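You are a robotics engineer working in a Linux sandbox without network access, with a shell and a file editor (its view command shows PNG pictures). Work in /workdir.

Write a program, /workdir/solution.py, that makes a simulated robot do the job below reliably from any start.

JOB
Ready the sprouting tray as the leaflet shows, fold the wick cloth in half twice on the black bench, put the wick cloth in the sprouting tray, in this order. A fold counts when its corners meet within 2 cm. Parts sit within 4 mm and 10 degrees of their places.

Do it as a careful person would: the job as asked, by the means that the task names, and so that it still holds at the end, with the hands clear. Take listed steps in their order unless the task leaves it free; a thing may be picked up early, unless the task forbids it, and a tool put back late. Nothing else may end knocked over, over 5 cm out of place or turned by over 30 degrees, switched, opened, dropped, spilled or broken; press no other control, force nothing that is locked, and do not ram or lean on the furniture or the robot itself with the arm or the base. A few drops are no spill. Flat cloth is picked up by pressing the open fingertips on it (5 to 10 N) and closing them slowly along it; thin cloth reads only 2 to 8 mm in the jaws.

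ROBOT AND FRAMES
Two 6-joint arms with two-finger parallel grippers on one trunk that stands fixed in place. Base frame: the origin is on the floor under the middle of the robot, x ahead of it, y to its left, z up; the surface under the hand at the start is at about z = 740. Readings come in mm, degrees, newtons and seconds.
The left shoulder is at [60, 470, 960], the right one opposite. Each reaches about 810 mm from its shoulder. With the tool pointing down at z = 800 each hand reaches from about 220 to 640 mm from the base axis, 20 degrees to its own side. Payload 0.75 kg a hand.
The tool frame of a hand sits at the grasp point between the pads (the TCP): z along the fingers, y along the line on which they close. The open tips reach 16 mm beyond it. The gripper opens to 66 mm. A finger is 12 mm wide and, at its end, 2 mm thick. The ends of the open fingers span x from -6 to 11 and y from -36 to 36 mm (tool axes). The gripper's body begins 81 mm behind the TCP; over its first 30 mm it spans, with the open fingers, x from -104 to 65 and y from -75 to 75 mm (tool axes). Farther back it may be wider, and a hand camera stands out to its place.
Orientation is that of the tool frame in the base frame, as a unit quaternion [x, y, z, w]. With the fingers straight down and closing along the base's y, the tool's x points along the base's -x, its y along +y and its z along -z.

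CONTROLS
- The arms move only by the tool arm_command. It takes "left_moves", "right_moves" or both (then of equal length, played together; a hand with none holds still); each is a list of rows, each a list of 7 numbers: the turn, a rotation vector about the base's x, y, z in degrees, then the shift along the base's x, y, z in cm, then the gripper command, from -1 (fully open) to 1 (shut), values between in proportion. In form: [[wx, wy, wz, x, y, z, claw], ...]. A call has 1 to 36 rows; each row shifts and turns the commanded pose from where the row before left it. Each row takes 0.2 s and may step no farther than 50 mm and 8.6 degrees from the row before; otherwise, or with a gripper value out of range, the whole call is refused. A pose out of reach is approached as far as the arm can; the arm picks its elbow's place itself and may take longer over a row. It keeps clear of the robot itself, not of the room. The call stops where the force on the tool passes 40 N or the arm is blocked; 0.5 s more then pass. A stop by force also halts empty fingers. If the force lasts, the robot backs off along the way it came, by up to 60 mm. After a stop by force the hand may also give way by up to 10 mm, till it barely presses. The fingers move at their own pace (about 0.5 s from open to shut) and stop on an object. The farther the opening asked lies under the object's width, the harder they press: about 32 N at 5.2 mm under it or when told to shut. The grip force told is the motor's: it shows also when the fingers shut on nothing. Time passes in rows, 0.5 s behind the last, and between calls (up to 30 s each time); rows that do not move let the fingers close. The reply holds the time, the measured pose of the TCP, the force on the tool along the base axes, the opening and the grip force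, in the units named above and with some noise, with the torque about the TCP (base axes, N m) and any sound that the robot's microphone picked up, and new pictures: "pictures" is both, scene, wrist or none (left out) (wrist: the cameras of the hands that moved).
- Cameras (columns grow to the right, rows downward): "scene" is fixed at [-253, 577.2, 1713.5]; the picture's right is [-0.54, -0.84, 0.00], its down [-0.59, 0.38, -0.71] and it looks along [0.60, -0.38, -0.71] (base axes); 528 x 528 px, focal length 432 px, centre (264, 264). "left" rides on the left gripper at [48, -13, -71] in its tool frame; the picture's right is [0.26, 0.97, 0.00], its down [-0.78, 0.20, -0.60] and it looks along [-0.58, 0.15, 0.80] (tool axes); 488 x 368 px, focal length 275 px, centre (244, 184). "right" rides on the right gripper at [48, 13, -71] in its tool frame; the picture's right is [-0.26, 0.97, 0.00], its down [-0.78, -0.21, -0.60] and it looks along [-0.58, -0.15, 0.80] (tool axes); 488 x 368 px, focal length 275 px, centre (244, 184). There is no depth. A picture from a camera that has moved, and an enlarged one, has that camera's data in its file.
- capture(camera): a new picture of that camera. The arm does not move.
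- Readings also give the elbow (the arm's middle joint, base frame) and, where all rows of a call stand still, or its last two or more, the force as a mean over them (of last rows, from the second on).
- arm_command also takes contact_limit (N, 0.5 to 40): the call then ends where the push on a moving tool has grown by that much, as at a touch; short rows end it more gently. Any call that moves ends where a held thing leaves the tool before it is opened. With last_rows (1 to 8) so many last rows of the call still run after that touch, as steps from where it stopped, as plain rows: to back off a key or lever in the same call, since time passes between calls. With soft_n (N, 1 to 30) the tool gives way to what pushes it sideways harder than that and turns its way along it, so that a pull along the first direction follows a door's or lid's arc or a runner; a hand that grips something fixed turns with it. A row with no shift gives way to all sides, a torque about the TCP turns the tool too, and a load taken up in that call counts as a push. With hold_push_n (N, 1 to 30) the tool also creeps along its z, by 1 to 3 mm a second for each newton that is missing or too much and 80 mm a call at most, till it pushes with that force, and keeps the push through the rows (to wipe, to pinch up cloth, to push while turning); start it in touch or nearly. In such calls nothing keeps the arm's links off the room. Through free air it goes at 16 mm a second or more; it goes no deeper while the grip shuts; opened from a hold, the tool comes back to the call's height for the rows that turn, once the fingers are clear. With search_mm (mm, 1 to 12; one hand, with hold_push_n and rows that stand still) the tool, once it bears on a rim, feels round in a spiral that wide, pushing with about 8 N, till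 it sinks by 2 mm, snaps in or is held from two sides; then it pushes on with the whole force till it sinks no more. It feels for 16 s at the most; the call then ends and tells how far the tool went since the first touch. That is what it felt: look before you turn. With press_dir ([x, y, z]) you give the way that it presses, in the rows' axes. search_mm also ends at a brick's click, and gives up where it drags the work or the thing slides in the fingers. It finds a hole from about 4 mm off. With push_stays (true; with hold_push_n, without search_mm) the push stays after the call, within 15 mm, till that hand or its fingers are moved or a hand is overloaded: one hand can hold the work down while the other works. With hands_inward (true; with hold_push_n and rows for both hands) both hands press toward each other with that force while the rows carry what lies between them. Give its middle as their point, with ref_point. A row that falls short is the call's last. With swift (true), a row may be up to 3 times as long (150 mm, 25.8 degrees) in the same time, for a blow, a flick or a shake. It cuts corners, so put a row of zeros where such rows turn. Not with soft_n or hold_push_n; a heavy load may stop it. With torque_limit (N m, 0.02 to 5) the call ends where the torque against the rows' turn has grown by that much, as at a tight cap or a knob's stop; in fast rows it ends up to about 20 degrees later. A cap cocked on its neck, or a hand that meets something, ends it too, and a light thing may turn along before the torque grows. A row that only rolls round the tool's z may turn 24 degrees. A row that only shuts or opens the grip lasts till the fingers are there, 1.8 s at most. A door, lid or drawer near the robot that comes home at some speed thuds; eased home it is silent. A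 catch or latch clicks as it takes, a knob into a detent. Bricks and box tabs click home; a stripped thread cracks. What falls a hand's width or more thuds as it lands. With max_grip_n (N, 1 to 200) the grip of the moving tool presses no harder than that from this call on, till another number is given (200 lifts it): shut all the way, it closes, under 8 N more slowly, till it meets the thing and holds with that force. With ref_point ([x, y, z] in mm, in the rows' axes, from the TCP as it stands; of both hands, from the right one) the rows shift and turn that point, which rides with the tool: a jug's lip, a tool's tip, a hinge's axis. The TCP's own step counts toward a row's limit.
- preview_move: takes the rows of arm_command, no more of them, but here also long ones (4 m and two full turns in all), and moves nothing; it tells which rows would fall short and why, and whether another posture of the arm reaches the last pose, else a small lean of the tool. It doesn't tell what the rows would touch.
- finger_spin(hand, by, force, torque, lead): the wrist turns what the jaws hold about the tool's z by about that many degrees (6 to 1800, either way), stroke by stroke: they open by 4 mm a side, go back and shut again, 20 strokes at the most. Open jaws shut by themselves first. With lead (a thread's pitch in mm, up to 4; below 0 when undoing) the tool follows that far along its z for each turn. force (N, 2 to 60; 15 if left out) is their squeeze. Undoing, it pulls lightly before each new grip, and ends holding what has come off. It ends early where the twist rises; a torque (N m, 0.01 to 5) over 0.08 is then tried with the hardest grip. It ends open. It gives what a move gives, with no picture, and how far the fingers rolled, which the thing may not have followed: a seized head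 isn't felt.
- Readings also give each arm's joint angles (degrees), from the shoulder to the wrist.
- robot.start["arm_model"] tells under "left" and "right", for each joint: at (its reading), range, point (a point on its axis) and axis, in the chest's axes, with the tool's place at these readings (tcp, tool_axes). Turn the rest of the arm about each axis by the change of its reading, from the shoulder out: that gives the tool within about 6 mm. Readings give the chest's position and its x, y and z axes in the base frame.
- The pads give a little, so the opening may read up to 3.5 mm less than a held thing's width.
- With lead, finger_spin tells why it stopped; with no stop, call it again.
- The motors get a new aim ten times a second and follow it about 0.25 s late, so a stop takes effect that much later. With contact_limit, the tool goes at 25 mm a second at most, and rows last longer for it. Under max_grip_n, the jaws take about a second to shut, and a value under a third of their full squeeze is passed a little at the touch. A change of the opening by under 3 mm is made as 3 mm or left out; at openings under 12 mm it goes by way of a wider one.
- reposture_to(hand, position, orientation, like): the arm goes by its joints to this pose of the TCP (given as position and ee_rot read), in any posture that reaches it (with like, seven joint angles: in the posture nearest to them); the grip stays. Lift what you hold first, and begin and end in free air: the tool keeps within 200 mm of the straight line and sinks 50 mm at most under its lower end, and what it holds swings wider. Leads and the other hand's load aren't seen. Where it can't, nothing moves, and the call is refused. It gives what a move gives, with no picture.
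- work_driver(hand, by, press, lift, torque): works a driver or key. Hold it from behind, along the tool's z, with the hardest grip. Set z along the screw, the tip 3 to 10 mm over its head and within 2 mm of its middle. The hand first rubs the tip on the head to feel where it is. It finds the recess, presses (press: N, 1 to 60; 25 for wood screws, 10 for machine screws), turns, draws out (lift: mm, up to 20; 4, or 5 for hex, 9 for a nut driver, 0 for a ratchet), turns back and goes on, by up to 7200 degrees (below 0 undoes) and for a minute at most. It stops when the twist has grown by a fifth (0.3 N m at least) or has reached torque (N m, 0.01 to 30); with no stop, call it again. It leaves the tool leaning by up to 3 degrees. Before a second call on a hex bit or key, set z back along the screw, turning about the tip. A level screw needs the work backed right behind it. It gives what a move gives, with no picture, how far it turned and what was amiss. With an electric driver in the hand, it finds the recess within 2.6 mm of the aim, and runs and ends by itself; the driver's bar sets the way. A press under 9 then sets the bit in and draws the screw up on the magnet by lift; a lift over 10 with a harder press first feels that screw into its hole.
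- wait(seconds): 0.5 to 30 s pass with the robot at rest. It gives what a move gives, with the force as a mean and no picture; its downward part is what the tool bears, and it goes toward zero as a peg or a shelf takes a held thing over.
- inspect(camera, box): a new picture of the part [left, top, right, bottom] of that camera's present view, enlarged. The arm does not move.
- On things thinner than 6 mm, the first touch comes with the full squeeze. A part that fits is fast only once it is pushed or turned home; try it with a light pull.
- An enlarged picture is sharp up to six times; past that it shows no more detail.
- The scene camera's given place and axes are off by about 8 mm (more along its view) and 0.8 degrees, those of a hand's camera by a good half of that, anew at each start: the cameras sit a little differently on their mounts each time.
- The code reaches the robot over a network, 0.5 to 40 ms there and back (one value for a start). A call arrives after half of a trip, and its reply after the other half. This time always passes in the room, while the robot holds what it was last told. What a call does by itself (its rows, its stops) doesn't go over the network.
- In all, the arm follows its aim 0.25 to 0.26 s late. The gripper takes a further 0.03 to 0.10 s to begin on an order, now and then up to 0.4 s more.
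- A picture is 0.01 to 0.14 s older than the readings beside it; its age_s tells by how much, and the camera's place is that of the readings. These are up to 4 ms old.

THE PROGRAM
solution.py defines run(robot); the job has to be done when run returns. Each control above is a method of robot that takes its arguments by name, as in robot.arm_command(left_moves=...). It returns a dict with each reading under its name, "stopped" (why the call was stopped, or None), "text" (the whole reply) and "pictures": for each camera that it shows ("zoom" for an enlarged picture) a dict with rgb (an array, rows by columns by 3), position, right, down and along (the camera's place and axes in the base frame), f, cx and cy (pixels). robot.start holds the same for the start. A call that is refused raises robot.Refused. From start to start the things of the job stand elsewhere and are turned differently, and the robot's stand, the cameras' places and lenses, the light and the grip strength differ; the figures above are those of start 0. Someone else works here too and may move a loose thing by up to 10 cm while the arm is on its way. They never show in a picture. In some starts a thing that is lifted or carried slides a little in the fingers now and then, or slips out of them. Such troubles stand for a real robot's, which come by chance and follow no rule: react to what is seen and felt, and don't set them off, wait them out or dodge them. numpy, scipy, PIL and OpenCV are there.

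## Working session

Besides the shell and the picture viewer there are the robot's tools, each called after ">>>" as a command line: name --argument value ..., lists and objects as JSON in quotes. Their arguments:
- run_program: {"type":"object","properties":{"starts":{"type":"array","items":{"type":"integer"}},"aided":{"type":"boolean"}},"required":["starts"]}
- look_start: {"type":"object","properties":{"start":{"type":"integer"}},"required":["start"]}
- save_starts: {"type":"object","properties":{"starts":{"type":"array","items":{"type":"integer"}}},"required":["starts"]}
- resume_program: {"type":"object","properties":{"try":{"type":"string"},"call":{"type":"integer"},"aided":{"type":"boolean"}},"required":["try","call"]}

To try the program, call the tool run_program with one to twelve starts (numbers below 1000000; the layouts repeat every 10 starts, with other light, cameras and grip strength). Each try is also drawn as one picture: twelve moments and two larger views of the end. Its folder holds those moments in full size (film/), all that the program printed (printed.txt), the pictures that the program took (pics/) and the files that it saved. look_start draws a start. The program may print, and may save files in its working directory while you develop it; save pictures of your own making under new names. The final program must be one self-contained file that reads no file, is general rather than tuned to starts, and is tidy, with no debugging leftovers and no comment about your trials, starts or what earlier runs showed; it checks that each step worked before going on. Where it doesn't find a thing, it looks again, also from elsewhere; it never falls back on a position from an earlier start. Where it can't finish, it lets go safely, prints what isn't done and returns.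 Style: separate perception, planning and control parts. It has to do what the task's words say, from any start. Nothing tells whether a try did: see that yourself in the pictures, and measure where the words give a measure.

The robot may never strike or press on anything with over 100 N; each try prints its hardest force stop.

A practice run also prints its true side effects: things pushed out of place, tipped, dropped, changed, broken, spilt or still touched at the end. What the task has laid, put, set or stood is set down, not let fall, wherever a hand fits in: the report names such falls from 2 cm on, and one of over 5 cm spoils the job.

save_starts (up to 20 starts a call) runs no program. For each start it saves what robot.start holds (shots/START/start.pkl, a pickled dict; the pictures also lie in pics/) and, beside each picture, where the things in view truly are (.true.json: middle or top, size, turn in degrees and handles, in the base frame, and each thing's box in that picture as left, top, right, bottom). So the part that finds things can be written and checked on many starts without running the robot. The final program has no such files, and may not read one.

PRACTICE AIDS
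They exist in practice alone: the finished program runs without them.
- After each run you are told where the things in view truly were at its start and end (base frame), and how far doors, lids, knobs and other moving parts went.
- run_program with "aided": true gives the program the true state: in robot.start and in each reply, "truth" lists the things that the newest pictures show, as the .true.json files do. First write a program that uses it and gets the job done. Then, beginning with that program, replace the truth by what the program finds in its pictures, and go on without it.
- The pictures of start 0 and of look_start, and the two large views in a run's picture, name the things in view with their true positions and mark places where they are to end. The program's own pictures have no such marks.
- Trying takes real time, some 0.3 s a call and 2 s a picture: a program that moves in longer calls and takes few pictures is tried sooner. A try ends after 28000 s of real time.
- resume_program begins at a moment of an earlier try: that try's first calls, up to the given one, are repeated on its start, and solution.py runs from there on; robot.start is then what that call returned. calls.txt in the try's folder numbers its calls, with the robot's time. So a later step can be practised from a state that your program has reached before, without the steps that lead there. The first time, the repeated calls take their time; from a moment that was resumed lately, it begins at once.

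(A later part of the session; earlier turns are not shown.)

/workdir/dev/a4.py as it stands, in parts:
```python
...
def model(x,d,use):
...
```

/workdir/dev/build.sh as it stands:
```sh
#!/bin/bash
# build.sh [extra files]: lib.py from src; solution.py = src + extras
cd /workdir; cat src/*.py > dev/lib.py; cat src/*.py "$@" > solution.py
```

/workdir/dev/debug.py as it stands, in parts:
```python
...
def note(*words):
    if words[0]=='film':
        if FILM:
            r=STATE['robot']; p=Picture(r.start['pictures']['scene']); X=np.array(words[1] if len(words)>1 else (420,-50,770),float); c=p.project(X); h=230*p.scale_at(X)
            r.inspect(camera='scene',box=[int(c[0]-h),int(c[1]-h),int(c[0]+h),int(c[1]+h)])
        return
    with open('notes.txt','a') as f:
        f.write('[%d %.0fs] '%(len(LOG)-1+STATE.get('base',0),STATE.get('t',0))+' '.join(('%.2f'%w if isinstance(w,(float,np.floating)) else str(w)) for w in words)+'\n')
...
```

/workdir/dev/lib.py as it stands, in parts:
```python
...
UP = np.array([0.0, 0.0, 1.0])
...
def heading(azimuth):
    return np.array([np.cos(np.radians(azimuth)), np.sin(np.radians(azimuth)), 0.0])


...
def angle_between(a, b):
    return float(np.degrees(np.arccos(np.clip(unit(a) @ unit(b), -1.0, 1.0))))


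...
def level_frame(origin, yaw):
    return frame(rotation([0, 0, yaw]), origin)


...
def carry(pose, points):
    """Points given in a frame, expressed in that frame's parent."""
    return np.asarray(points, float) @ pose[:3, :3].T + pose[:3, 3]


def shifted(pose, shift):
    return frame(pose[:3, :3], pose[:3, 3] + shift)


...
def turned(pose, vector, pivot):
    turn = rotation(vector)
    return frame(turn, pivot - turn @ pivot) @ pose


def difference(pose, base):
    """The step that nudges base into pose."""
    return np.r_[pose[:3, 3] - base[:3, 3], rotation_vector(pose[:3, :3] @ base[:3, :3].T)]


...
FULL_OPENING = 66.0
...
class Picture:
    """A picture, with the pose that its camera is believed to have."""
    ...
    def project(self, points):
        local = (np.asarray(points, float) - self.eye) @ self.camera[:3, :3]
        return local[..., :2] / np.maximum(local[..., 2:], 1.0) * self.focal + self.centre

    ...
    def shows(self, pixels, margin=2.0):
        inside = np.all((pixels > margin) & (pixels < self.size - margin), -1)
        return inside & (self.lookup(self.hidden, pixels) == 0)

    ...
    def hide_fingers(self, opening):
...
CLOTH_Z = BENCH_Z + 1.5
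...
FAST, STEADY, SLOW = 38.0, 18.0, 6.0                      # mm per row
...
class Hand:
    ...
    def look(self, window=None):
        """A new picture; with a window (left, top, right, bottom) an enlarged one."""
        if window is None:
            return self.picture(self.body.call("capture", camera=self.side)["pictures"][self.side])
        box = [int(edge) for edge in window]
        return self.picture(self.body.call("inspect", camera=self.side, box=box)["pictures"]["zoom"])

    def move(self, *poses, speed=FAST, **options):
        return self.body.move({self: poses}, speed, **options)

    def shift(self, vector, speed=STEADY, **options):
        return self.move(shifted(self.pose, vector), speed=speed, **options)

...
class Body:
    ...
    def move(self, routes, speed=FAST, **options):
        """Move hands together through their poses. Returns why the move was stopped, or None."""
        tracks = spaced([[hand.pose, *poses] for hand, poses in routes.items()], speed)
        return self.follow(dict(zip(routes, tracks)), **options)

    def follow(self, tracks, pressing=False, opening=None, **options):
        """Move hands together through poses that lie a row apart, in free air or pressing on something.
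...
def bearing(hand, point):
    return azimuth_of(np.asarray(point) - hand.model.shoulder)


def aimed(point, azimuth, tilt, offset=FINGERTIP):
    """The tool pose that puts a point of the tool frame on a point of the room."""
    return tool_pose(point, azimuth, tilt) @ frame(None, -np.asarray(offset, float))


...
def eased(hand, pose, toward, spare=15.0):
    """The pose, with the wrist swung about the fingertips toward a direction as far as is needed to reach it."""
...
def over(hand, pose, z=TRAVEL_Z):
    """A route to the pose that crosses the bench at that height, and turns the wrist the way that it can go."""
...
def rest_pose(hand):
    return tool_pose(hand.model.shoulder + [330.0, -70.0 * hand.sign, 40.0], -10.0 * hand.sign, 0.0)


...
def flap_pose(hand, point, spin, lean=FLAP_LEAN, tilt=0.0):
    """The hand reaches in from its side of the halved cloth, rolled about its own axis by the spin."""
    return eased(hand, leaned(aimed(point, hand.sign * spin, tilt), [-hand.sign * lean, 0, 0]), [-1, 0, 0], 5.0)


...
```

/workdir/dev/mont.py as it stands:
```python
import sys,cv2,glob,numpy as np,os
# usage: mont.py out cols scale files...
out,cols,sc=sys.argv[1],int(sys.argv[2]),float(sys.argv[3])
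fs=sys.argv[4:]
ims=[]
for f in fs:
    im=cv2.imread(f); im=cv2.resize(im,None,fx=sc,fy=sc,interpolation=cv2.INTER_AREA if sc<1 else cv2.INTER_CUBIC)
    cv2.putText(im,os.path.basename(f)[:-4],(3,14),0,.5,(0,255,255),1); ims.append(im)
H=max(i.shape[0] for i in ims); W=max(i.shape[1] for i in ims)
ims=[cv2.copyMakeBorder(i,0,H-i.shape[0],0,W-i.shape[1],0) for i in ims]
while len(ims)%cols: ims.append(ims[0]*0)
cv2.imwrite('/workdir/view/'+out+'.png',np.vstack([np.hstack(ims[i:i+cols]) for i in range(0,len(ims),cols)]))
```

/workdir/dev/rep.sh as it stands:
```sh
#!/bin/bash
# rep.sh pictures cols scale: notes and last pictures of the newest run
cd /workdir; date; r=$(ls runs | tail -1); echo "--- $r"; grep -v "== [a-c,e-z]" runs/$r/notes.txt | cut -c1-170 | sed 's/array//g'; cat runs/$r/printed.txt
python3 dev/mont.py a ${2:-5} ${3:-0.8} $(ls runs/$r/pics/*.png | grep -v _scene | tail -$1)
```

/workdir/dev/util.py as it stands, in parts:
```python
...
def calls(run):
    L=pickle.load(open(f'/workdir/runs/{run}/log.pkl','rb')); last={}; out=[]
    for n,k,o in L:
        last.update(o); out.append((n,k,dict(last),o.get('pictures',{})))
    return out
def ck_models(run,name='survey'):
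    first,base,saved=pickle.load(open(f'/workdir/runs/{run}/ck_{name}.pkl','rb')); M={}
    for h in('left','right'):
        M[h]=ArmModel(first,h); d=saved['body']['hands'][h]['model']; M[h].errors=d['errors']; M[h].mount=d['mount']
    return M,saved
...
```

View /workdir/view/a.png

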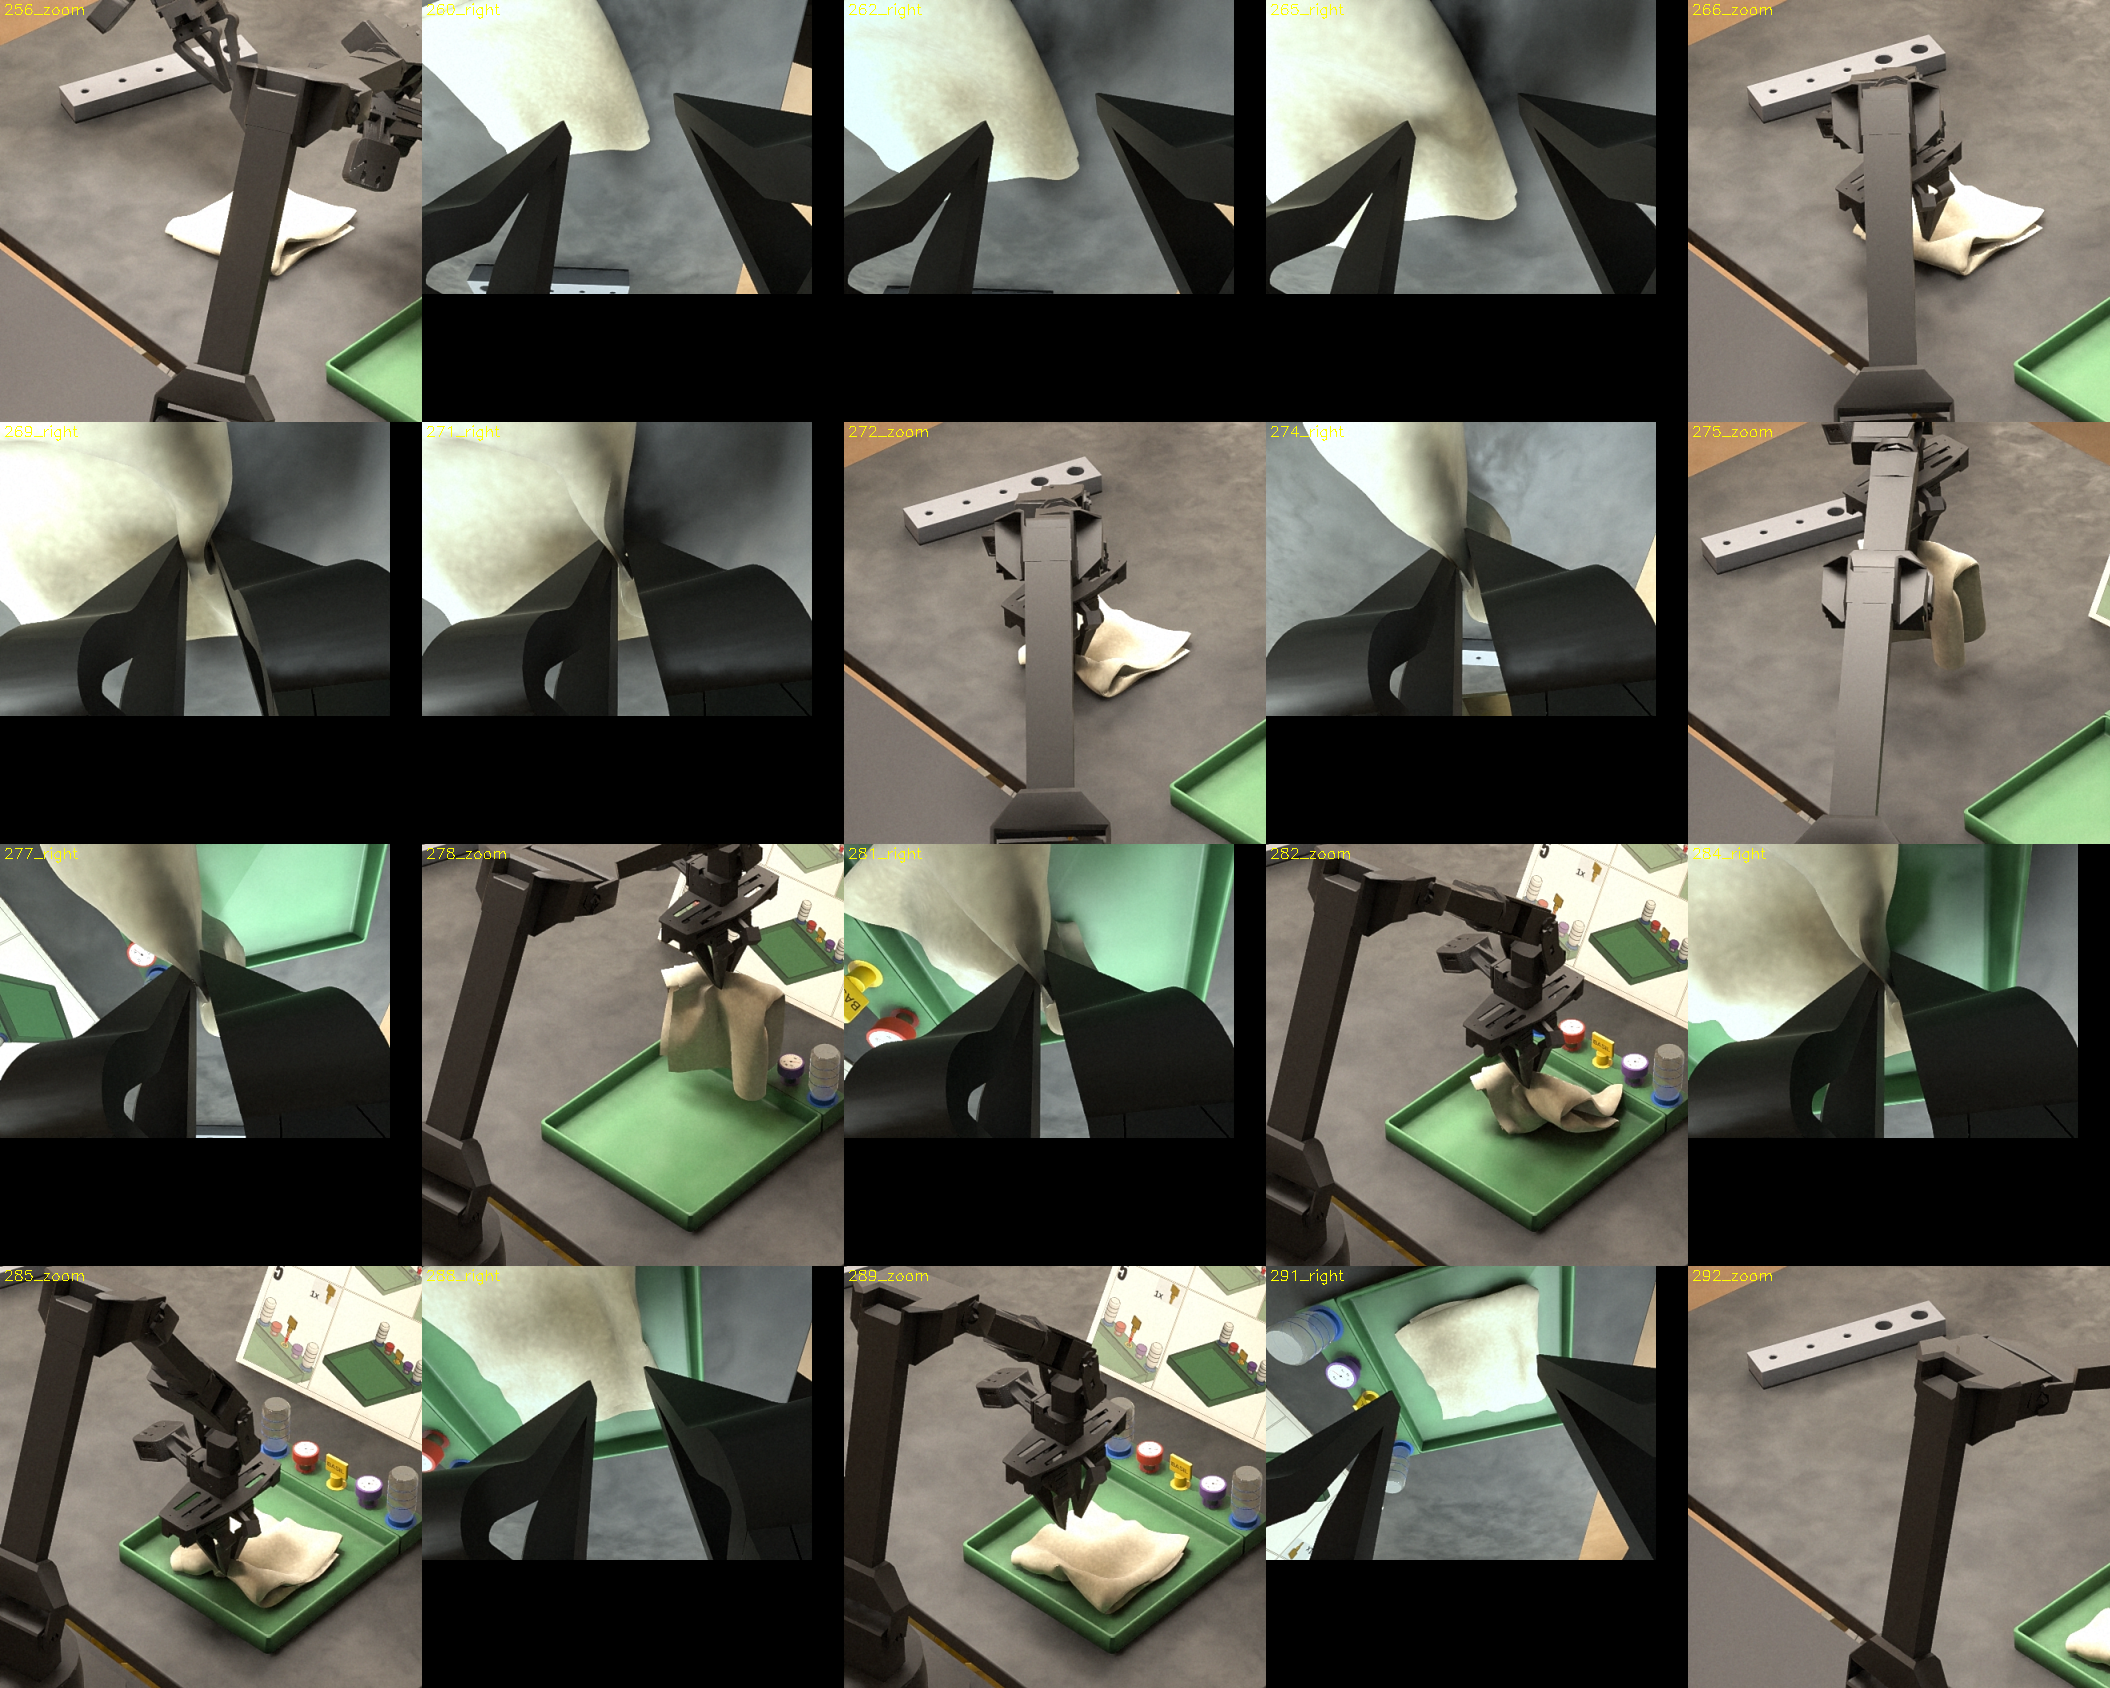

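```bash
cd /workdir; cat >> dev/exp.py <<'EOF'

def press_drag(job):
    body, hand, cloth = job.body, job.right, job.cloth
    body.move({job.left: over(job.left, rest_pose(job.left), 860)})
    hand.aperture = FULL_OPENING
    corner = level_frame([528, 24, CLOTH_Z], 184.0)     # x along the open side, y along the free end
    touch = aimed([50.0, 50.0, 3.0], -90.0, 0.0)
    goal = level_frame([job.bench_edge - 26, -120, CLOTH_Z], 0.0)
    grip = corner @ touch
    hand.move(*over(hand, shifted(grip, UP * 60), 860)); hand.look()
    hand.move(grip, speed=SLOW)
    hand.load = -PUSH
    body.follow({hand: [hand.pose] * 2}, pressing=True)
    note('pressed', difference(hand.pose, grip), hand.force); hand.look(); note('film')
    mid = carry(corner, [73, 73, 0])
    for angle in (-45, -90, -135, -184):
        hand.move(turned(grip, [0, 0, angle + 22], mid), turned(grip, [0, 0, angle], mid), speed=12.0, pressing=True)
        note('turned', difference(hand.pose, turned(grip, [0, 0, angle], mid)), hand.force); hand.look(); note('film')
    for i in range(2):
        hand.move(goal @ touch, speed=12.0, pressing=True)
        note('dragged', difference(hand.pose, goal @ touch), hand.force); hand.look(); note('film', (330, -80, 750))
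    hand.load = 0.0
    hand.shift(UP * 60, SLOW); hand.look(); note('film', (330, -80, 750))
EOF
cat > dev/cfg.py <<'EOF'
RESUME=('054_start3','second'); PLAN=['press_drag']; FILM=True; PUSH=4.0
EOF
dev/build.sh dev/debug.py dev/exp.py dev/cfg.py
```

```text
(no output)
```

>>> resume_program --try "054_start3" --call 217 --aided true

```text
start 3: the program ran to its end; ended at 370 s after 30 calls; force stops 0; side effects: none; picture: runs/057_start3/film.png
truly, at the start (base frame, mm): sprouting tray middle [488.0, -394.0, 753.0], turned -87.0 degrees; drip feeder middle [664.0, 218.0, 789.0], turned -105.0 degrees; dial thermometer middle [479.0, 269.0, 769.0], turned -105.0 degrees; name stake middle [571.0, 244.0, 774.0], turned -105.0 degrees; moisture meter middle [525.0, 256.0, 769.0], turned -105.0 degrees; drip feeder middle [618.0, 231.0, 789.0], turned -105.0 degrees; wick cloth middle [486.0, -56.0, 740.0], its own corners [[325.0, 97.0, 741.0], [333.0, -206.0, 741.0], [637.0, -203.0, 741.0], [629.0, 99.0, 741.0]], 100% lying open; black bench top [615.0, -95.0, 740.0], turned -90.0 degrees; sprouting tray top [466.0, -395.0, 744.0], turned -87.0 degrees
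truly, at the end (base frame, mm): sprouting tray middle [486.0, -394.0, 753.0], turned -87.0 degrees; drip feeder middle [591.0, -296.0, 789.0], turned -86.0 degrees; dial thermometer middle [593.0, -342.0, 769.0], turned -86.0 degrees; name stake middle [596.0, -388.0, 774.0], turned -87.0 degrees; moisture meter middle [598.0, -434.0, 769.0], turned -88.0 degrees; drip feeder middle [601.0, -479.0, 789.0], turned -87.0 degrees; wick cloth middle [296.0, -95.0, 742.0], its own corners [[283.0, -200.0, 741.0], [304.0, -186.0, 741.0], [300.0, -190.0, 742.0], [286.0, -196.0, 741.0]], 26% lying open; black bench top [615.0, -95.0, 740.0], turned -90.0 degrees; sprouting tray top [465.0, -395.0, 744.0], turned -87.0 degrees; socket block middle [570.0, 246.0, 753.0], turned -105.0 degrees
```

```bash
cd /workdir; dev/rep.sh 20 5 0.8
```

```text
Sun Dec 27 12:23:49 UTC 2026
--- 057_start3
[219 332s]    text: right hand out of reach, approached as far as the arm can: row 36 (row 36: the arm is stretched; short by 24.0 mm and 2.0 degrees)
[220 332s]    TRUE [[538,23,747],[521,23,741],[526,25,742],[528,23,750]] top 781 open 0.27 spread 17
[222 339s] pressed [-8.6 -6.3 -2.   0.7 -0.4  0.4] [8.6 9.4 5.8]
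[223 339s]    TRUE [[540,23,743],[521,23,741],[526,25,742],[534,22,744]] top 780 open 0.27 spread 19
[225 340s]    text: right hand out of reach, approached as far as the arm can: row 2 (row 2: joint 2 at its end (1 is at the shoulder); short by 3.0 mm and 2.0 degrees)
[225 340s] turned [-21.8  16.5  -1.9   0.5  -0.6  44.8] [-4.3 -3.4  4.9]
[226 340s]    TRUE [[540,22,742],[522,23,741],[526,24,742],[535,22,744]] top 780 open 0.26 spread 18
[229 351s] turned [-5.1  4.9 -1.8 -1.   0.5  0.4] [ 8.9 10.8  4.9]
[230 351s]    TRUE [[543,-139,743],[544,-119,741],[545,-124,742],[543,-134,742]] top 780 open 0.27 spread 20
[232 356s] turned [-2.5  2.3 -1.2 -1.3  0.9 -0.2] [5.2 5.3 4.3]
[233 356s]    TRUE [[482,-181,741],[495,-163,741],[493,-168,742],[485,-176,741]] top 780 open 0.27 spread 22
[235 362s] turned [ 0.9 -2.4 -1.3 -1.4  1.4 -0.3] [8.  8.2 1.7]
[236 362s]    TRUE [[441,-196,741],[459,-182,741],[456,-187,742],[445,-192,741]] top 779 open 0.27 spread 23
[238 366s] dragged [ 3.9 -7.9 -1.2 -1.9  1.2 -0.8] [5.1 6.2 0.6]
[239 366s]    TRUE [[298,-195,741],[317,-181,741],[314,-185,742],[302,-191,741]] top 778 open 0.27 spread 24
[241 367s] dragged [ 1.9 -8.2 -1.  -2.2  1.4 -0.7] [2.9 1.1 0.1]
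[242 367s]    TRUE [[293,-196,741],[312,-182,741],[309,-186,742],[296,-192,741]] top 778 open 0.26 spread 24
[245 370s]    TRUE [[283,-200,741],[304,-186,741],[300,-190,742],[286,-196,741]] top 778 open 0.26 spread 25
[247 370s] == done press_drag 
```

View /workdir/view/a.png

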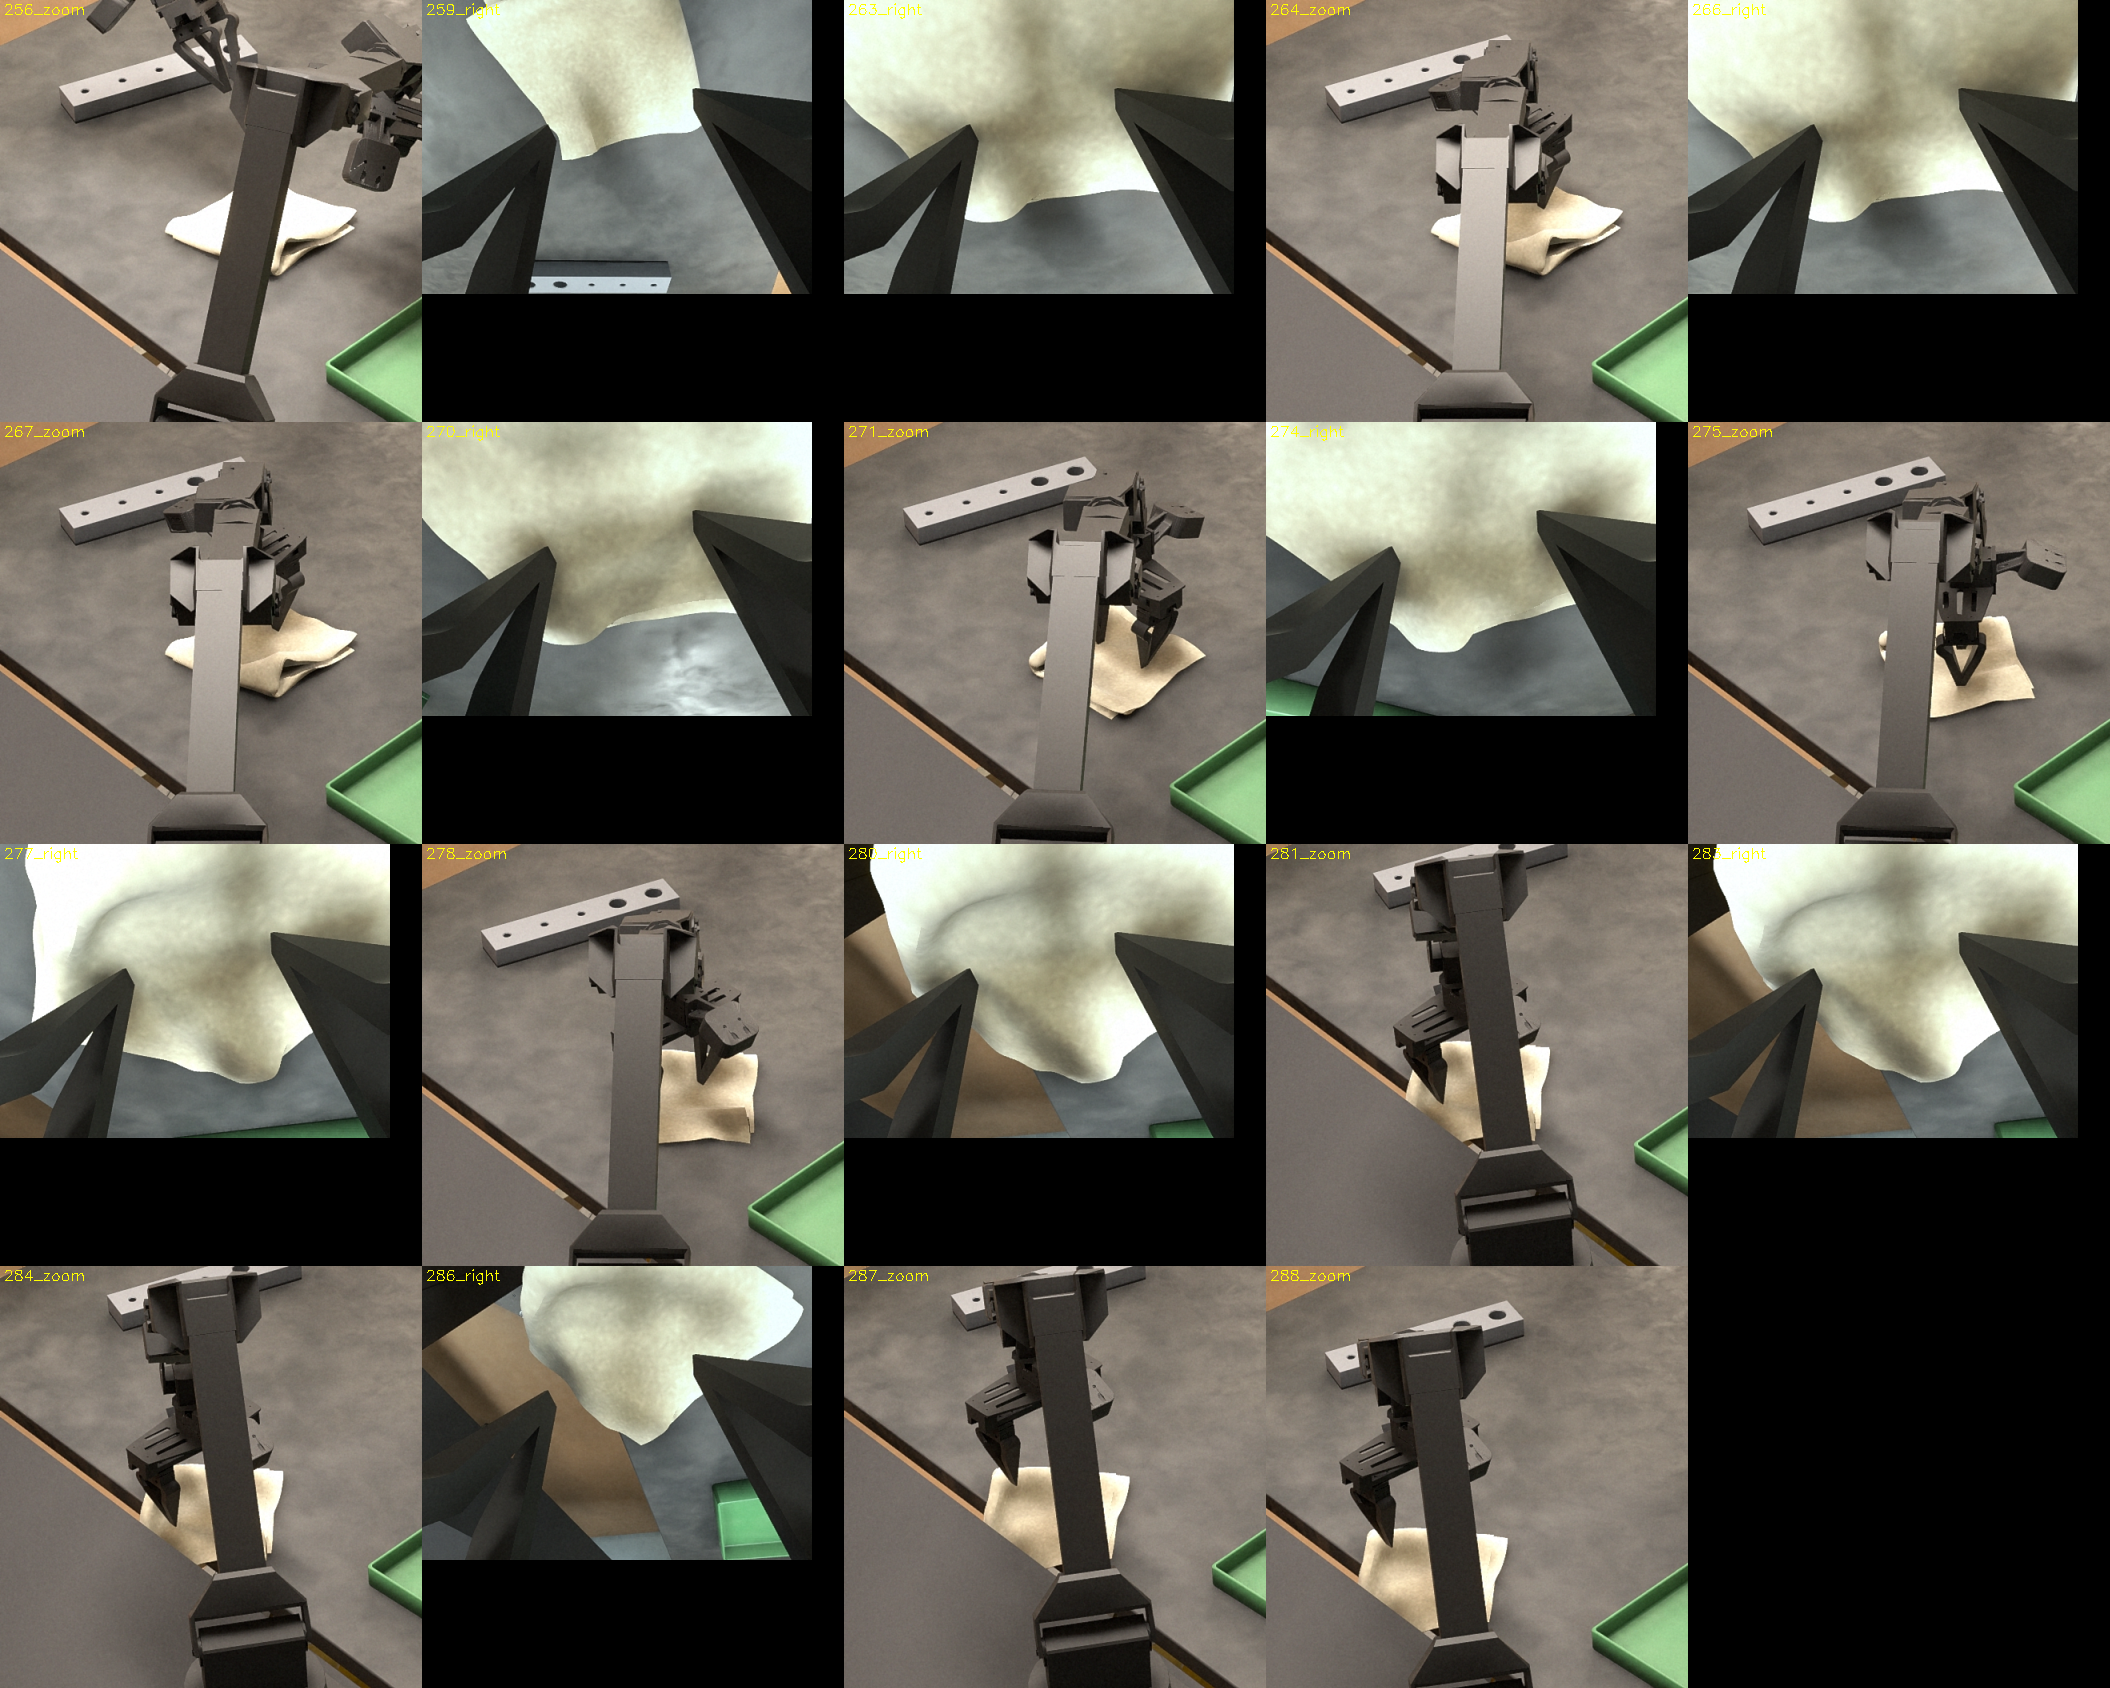

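```bash
cd /workdir/dev; python3 -c "
from util import *
M,_=ck_models('054_start3','second')
class H: pass
L,R=H(),H(); L.model=M['left']; L.sign=1; R.model=M['right']; R.sign=-1
def lean(h,p,az,tw):
    T=eased(h,aimed(p,az,0.0),tw); return round(angle_between(T[:3,2],-UP))
for y in (-160,-140,-120,-60,0,20,40,50):
    print(y,[ (lean(L,[258,y,z],0,[0,1,0]), lean(R,[542,y,z],180,[-.25,-1,0]),lean(R,[542,y,z],180,[-1,-1,0])) for z in (750,820,900)])
for p in ([480,-70,745],[480,-40,745],[400,-100,745],[300,-110,745],[540,-470,750],[640,-500,750]): print(p,lean(R,p,0,-heading(bearing(R,p))))
"; cat ../runs/054_start3/calls.txt | sed -n 172,220p | cut -c1-120
```

```text
-160 [(24, 0, 0), (22, 0, 0), (26, 1, 1)]
-140 [(18, 0, 0), (16, 0, 0), (20, 5, 4)]
-120 [(12, 4, 3), (11, 3, 2), (15, 8, 7)]
-60 [(0, 17, 13), (0, 15, 12), (0, 20, 16)]
0 [(0, 32, 25), (0, 29, 24), (0, 32, 27)]
20 [(0, 39, 30), (0, 33, 28), (0, 36, 31)]
40 [(0, 51, 36), (0, 39, 32), (0, 41, 35)]
50 [(0, 59, 39), (0, 42, 34), (0, 43, 37)]
[480, -70, 745] 0
[480, -40, 745] 6
[400, -100, 745] 0
[300, -110, 745] 0
[540, -470, 750] 0
[640, -500, 750] 0
172 241.8 s arm_command
173 241.8 s capture
174 241.9 s capture
175 246.4 s arm_command
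176 248.2 s arm_command
177 249.4 s arm_command
178 250.3 s arm_command
179 258.1 s arm_command
180 266.3 s arm_command
181 268.2 s arm_command
182 268.3 s inspect
183 272.4 s arm_command
184 272.5 s inspect
185 273.8 s arm_command
186 276.1 s arm_command
187 277.4 s arm_command
188 277.5 s capture
189 277.5 s capture
190 277.8 s inspect
191 285.0 s arm_command
192 285.0 s capture
193 285.2 s preview_move
194 285.3 s capture
195 285.5 s preview_move
196 285.5 s preview_move
197 288.4 s arm_command
198 290.6 s arm_command
199 290.6 s capture
200 290.7 s capture
201 292.4 s arm_command
202 292.4 s capture
203 292.5 s capture
204 299.3 s arm_command
205 299.4 s inspect
206 304.8 s arm_command
207 304.8 s inspect
208 304.9 s capture
209 305.2 s capture
210 307.1 s arm_command
211 307.2 s inspect
212 314.0 s arm_command
213 316.8 s arm_command
214 318.2 s arm_command
215 318.2 s capture
216 318.3 s capture
217 318.4 s inspect
```

```bash
cd /workdir/dev; python3 -c "
from util import *
C=calls('054_start3')
for i in (10,32,41,43,44):
    n,k,o,p=C[i]; print(i+169,n,{a:(np.round(b,2).tolist()[-3:],len(b)) if isinstance(b,list) else b for a,b in k.items()}); print(o['text'][:420]); print()
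"
```

```text
179 arm_command {'left_moves': ([[0.0, 0.0, 0.0, 0.0, 0.0, 0.0, 0.38], [0.0, 0.0, 0.0, 0.0, 0.0, 0.0, 0.58], [0.0, 0.0, 0.0, 0.0, 0.0, 0.0, 1.0]], 6), 'right_moves': ([[0.0, 0.0, 0.0, 0.0, 0.0, 0.0, 0.38], [0.0, 0.0, 0.0, 0.0, 0.0, 0.0, 0.58], [0.0, 0.0, 0.0, 0.0, 0.0, 0.0, 1.0]], 6)}
time_s: 258.1
left_position: [478.8, 82.0, 757.5]
left_ee_rot: [0.703, 0.711, -0.004, -0.001]
left_ft_force: [-4.1, 3.7, 11.8]
left_mean force: [0.23, -0.93, 12.7]
left_wrist_torque: [-0.02, 0.0, -0.08]
left_width: 1.6
left_gripper_force: 32.9
left_joint angles: [42.6, 59.8, 0.0, 50.1, 0.5, 70.2, -46.9]
left_elbow: [273.1, 274.1, 1059.1]
right_position: [482.8, -197.7, 757.0]
right_ee_rot: [0.737, -0.676, 0.004, 0.00

201 arm_command {'left_moves': ([[0.0, 0.0, 0.0, 0.0, 0.0, 0.0, 0.21], [0.0, 0.0, 0.0, 0.0, 0.0, 0.0, 0.61], [0.0, 0.0, 0.0, 0.0, 0.0, 0.0, 1.0]], 4), 'right_moves': ([[0.0, 0.0, 0.0, 0.0, 0.0, 0.0, 0.21], [0.0, 0.0, 0.0, 0.0, 0.0, 0.0, 0.61], [0.0, 0.0, 0.0, 0.0, 0.0, 0.0, 1.0]], 4)}
time_s: 292.4
left_position: [252.4, 6.5, 753.1]
left_ee_rot: [0.001, 0.932, -0.362, 0.029]
left_ft_force: [-1.7, 1.7, 3.0]
left_mean force: [-2.05, 3.86, 3.1]
left_wrist_torque: [0.01, 0.04, 0.06]
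left_width: 1.6
left_gripper_force: 33.0
left_joint angles: [61.0, 37.4, 0.0, 113.5, 122.6, 19.5, -57.3]
left_elbow: [170.9, 268.9, 1161.9]
right_position: [246.5, -102.5, 756.2]
right_ee_rot: [-0.042, 0.929, 0.367, 0.01]


210 arm_command {'left_moves': ([[-0.45, 0.28, 1.07, 0.74, -0.21, -1.04, 1.0], [0.0, 0.58, 0.7, 0.11, 0.0, -1.19, 1.0], [0.0, 0.19, 0.23, 0.03, 0.0, -0.4, 1.0]], 6), 'right_moves': ([[-0.01, 0.75, -0.91, 0.52, -0.0, -1.51, 1.0], [0.01, 0.57, -0.69, 0.12, 0.0, -1.19, 1.0], [0.0, 0.19, -0.23, 0.03, 0.0, -0.4, 1.0]], 6)}
time_s: 307.1
left_position: [511.8, 2.5, 767.7]
left_ee_rot: [0.917, -0.23, 0.069, 0.318]
left_ft_force: [-9.8, 5.9, 3.8]
left_wrist_torque: [0.0, -0.09, -0.14]
left_width: 1.6
left_gripper_force: 33.3
left_joint angles: [37.1, 63.3, 0.0, 49.5, 40.6, 50.7, 167.0]
left_elbow: [295.1, 292.0, 1041.1]
right_position: [542.4, -93.0, 766.6]
right_ee_rot: [0.908, 0.269, 0.064, -0.316]
right_ft_force: [-10.6, -3.1, 4.3]
rig

212 arm_command {'left_moves': ([[0.0, 0.0, 0.0, 0.0, 0.0, 0.0, 0.79], [0.0, 0.0, 0.0, 0.0, 0.0, 0.0, 0.58]], 2), 'right_moves': ([[0.0, 0.0, 0.0, 0.0, 0.0, 0.0, 0.79], [0.0, 0.0, 0.0, 0.0, 0.0, 0.0, 0.58]], 2)}
time_s: 314.0
left_position: [511.7, 2.6, 767.8]
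left_ee_rot: [0.917, -0.229, 0.068, 0.319]
left_ft_force: [-8.5, 6.7, 2.6]
left_mean force: [2.56, -1.9, 0.18]
left_wrist_torque: [-0.08, -0.1, -0.01]
left_width: 14.0
left_gripper_force: 0.2
left_joint angles: [37.0, 63.3, 0.0, 49.5, 40.7, 50.8, 167.0]
left_elbow: [295.1, 292.0, 1041.1]
right_position: [552.4, -104.5, 763.4]
right_ee_rot: [0.913, 0.255, 0.069, -0.311]

213 arm_command {'left_moves': ([[0.0, -0.0, -0.0, -0.01, 0.28, 0.77, 0.58], [0.0, -0.0, -0.0, -0.01, 0.21, 0.58, 0.58], [0.0, -0.0, -0.0, -0.0, 0.07, 0.19, 0.58]], 11), 'right_moves': ([[-0.02, 0.0, -0.01, -0.01, -0.28, 0.77, 0.58], [-0.01, 0.0, -0.01, -0.0, -0.21, 0.58, 0.58], [-0.0, 0.0, -0.0, -0.0, -0.07, 0.19, 0.58]], 11)}
time_s: 316.8
left_position: [511.0, 47.7, 807.5]
left_ee_rot: [0.924, -0.23, 0.051, 0.3]
left_ft_force: [11.7, -8.0, -5.1]
left_wrist_torque: [-0.08, -0.1, 0.08]
left_width: 14.0
left_gripper_force: 0.1
left_joint angles: [33.7, 53.8, 0.0, 59.5, 38.5, 54.3, 166.1]
left_elbow: [291.2, 316.0, 1089.0]
right_position: [550.1, -149.9, 802.4]
right_ee_rot: [0.917, 0.261, 0.049, -0.297]
right_ft_force: [11.4, 5.0, -4.8]
ri
```

```bash
cd /workdir/dev; cat > m7.py <<'EOF'
from util import *
M,_=ck_models('054_start3','second')
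C=calls('054_start3')
class H: pass
for side,i in (('right',40),('left',39)):
    h=H(); h.model=M[side]; h.sign=1 if side=='left' else -1
    data=list(C[i][3].values())[0]
    corner=np.array([540,-128 if h.sign<0 else 18,741.5])
    for ang,spin,lean in ((145,148,40),(135,148,40),(128,148,40),(135,135,40),(128,135,40),(128,148,30),(128,148,50),(120,140,40)):
        tip=np.array([250+280*(1-np.cos(np.radians(ang)))/2,corner[1]-h.sign*30,741+18+110*np.sin(np.radians(ang))])
        T=flap_pose(h,tip,spin,lean)
        p=Picture(data,T@h.model.mount); p.tool=T; p.hide_fingers(2.0)
        out=[]
        for dx in (10,0,-10,-20,-30):
            c=corner+[dx,0,0]
            s=np.arange(0,44,2.)[:,None]
            out.append((int(2*p.shows(p.project(c+s*[-1,0,0])).sum()),int(2*p.shows(p.project(c+s*[0,-h.sign,0])).sum())))
        print(side,ang,spin,lean,tip.round(),p.project(corner).round(),out, round(angle_between(T[:3,2],-UP)))
EOF
python3 m7.py
```

```text
right 145 148 40 [505. -98. 822.] [423.  80.] [(40, 44), (30, 44), (20, 44), (10, 44), (0, 42)] 40
right 135 148 40 [489. -98. 837.] [450.  46.] [(44, 30), (44, 44), (40, 44), (30, 44), (20, 44)] 40
right 128 148 40 [476. -98. 846.] [471.  18.] [(40, 0), (44, 24), (44, 44), (44, 44), (34, 44)] 40
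right 135 135 40 [489. -98. 837.] [437.  93.] [(38, 44), (28, 44), (18, 44), (8, 44), (0, 40)] 40
right 128 135 40 [476. -98. 846.] [458.  73.] [(44, 44), (42, 44), (32, 44), (22, 44), (12, 44)] 40
right 128 148 30 [476. -98. 846.] [433.   7.] [(34, 0), (44, 8), (44, 42), (44, 44), (44, 44)] 30
right 128 148 50 [476. -98. 846.] [515.  30.] [(18, 0), (28, 32), (38, 38), (34, 44), (24, 44)] 50
right 120 140 40 [460. -98. 854.] [492.  23.] [(30, 0), (40, 20), (44, 44), (44, 44), (38, 44)] 40
left 145 148 40 [505. -12. 822.] [86. 77.] [(40, 44), (30, 44), (20, 44), (10, 44), (0, 40)] 40
left 135 148 40 [489. -12. 837.] [59. 44.] [(44, 28), (44, 44), (38, 44), (28, 44), (18, 44)] 40
left 128 148 40 [476. -12. 846.] [39. 16.] [(38, 0), (44, 22), (44, 44), (44, 44), (34, 44)] 40
left 135 135 40 [489. -12. 837.] [71. 91.] [(38, 44), (28, 44), (18, 44), (8, 44), (0, 38)] 40
left 128 135 40 [476. -12. 846.] [50. 70.] [(44, 44), (42, 44), (32, 44), (22, 44), (12, 44)] 40
left 128 148 30 [476. -12. 846.] [76.  5.] [(34, 0), (44, 4), (44, 40), (44, 44), (44, 44)] 30
left 128 148 50 [476. -12. 846.] [-3. 27.] [(30, 0), (40, 38), (42, 44), (32, 44), (22, 44)] 50
left 120 140 40 [460. -12. 854.] [17. 20.] [(42, 0), (44, 22), (44, 44), (44, 44), (38, 44)] 40
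```

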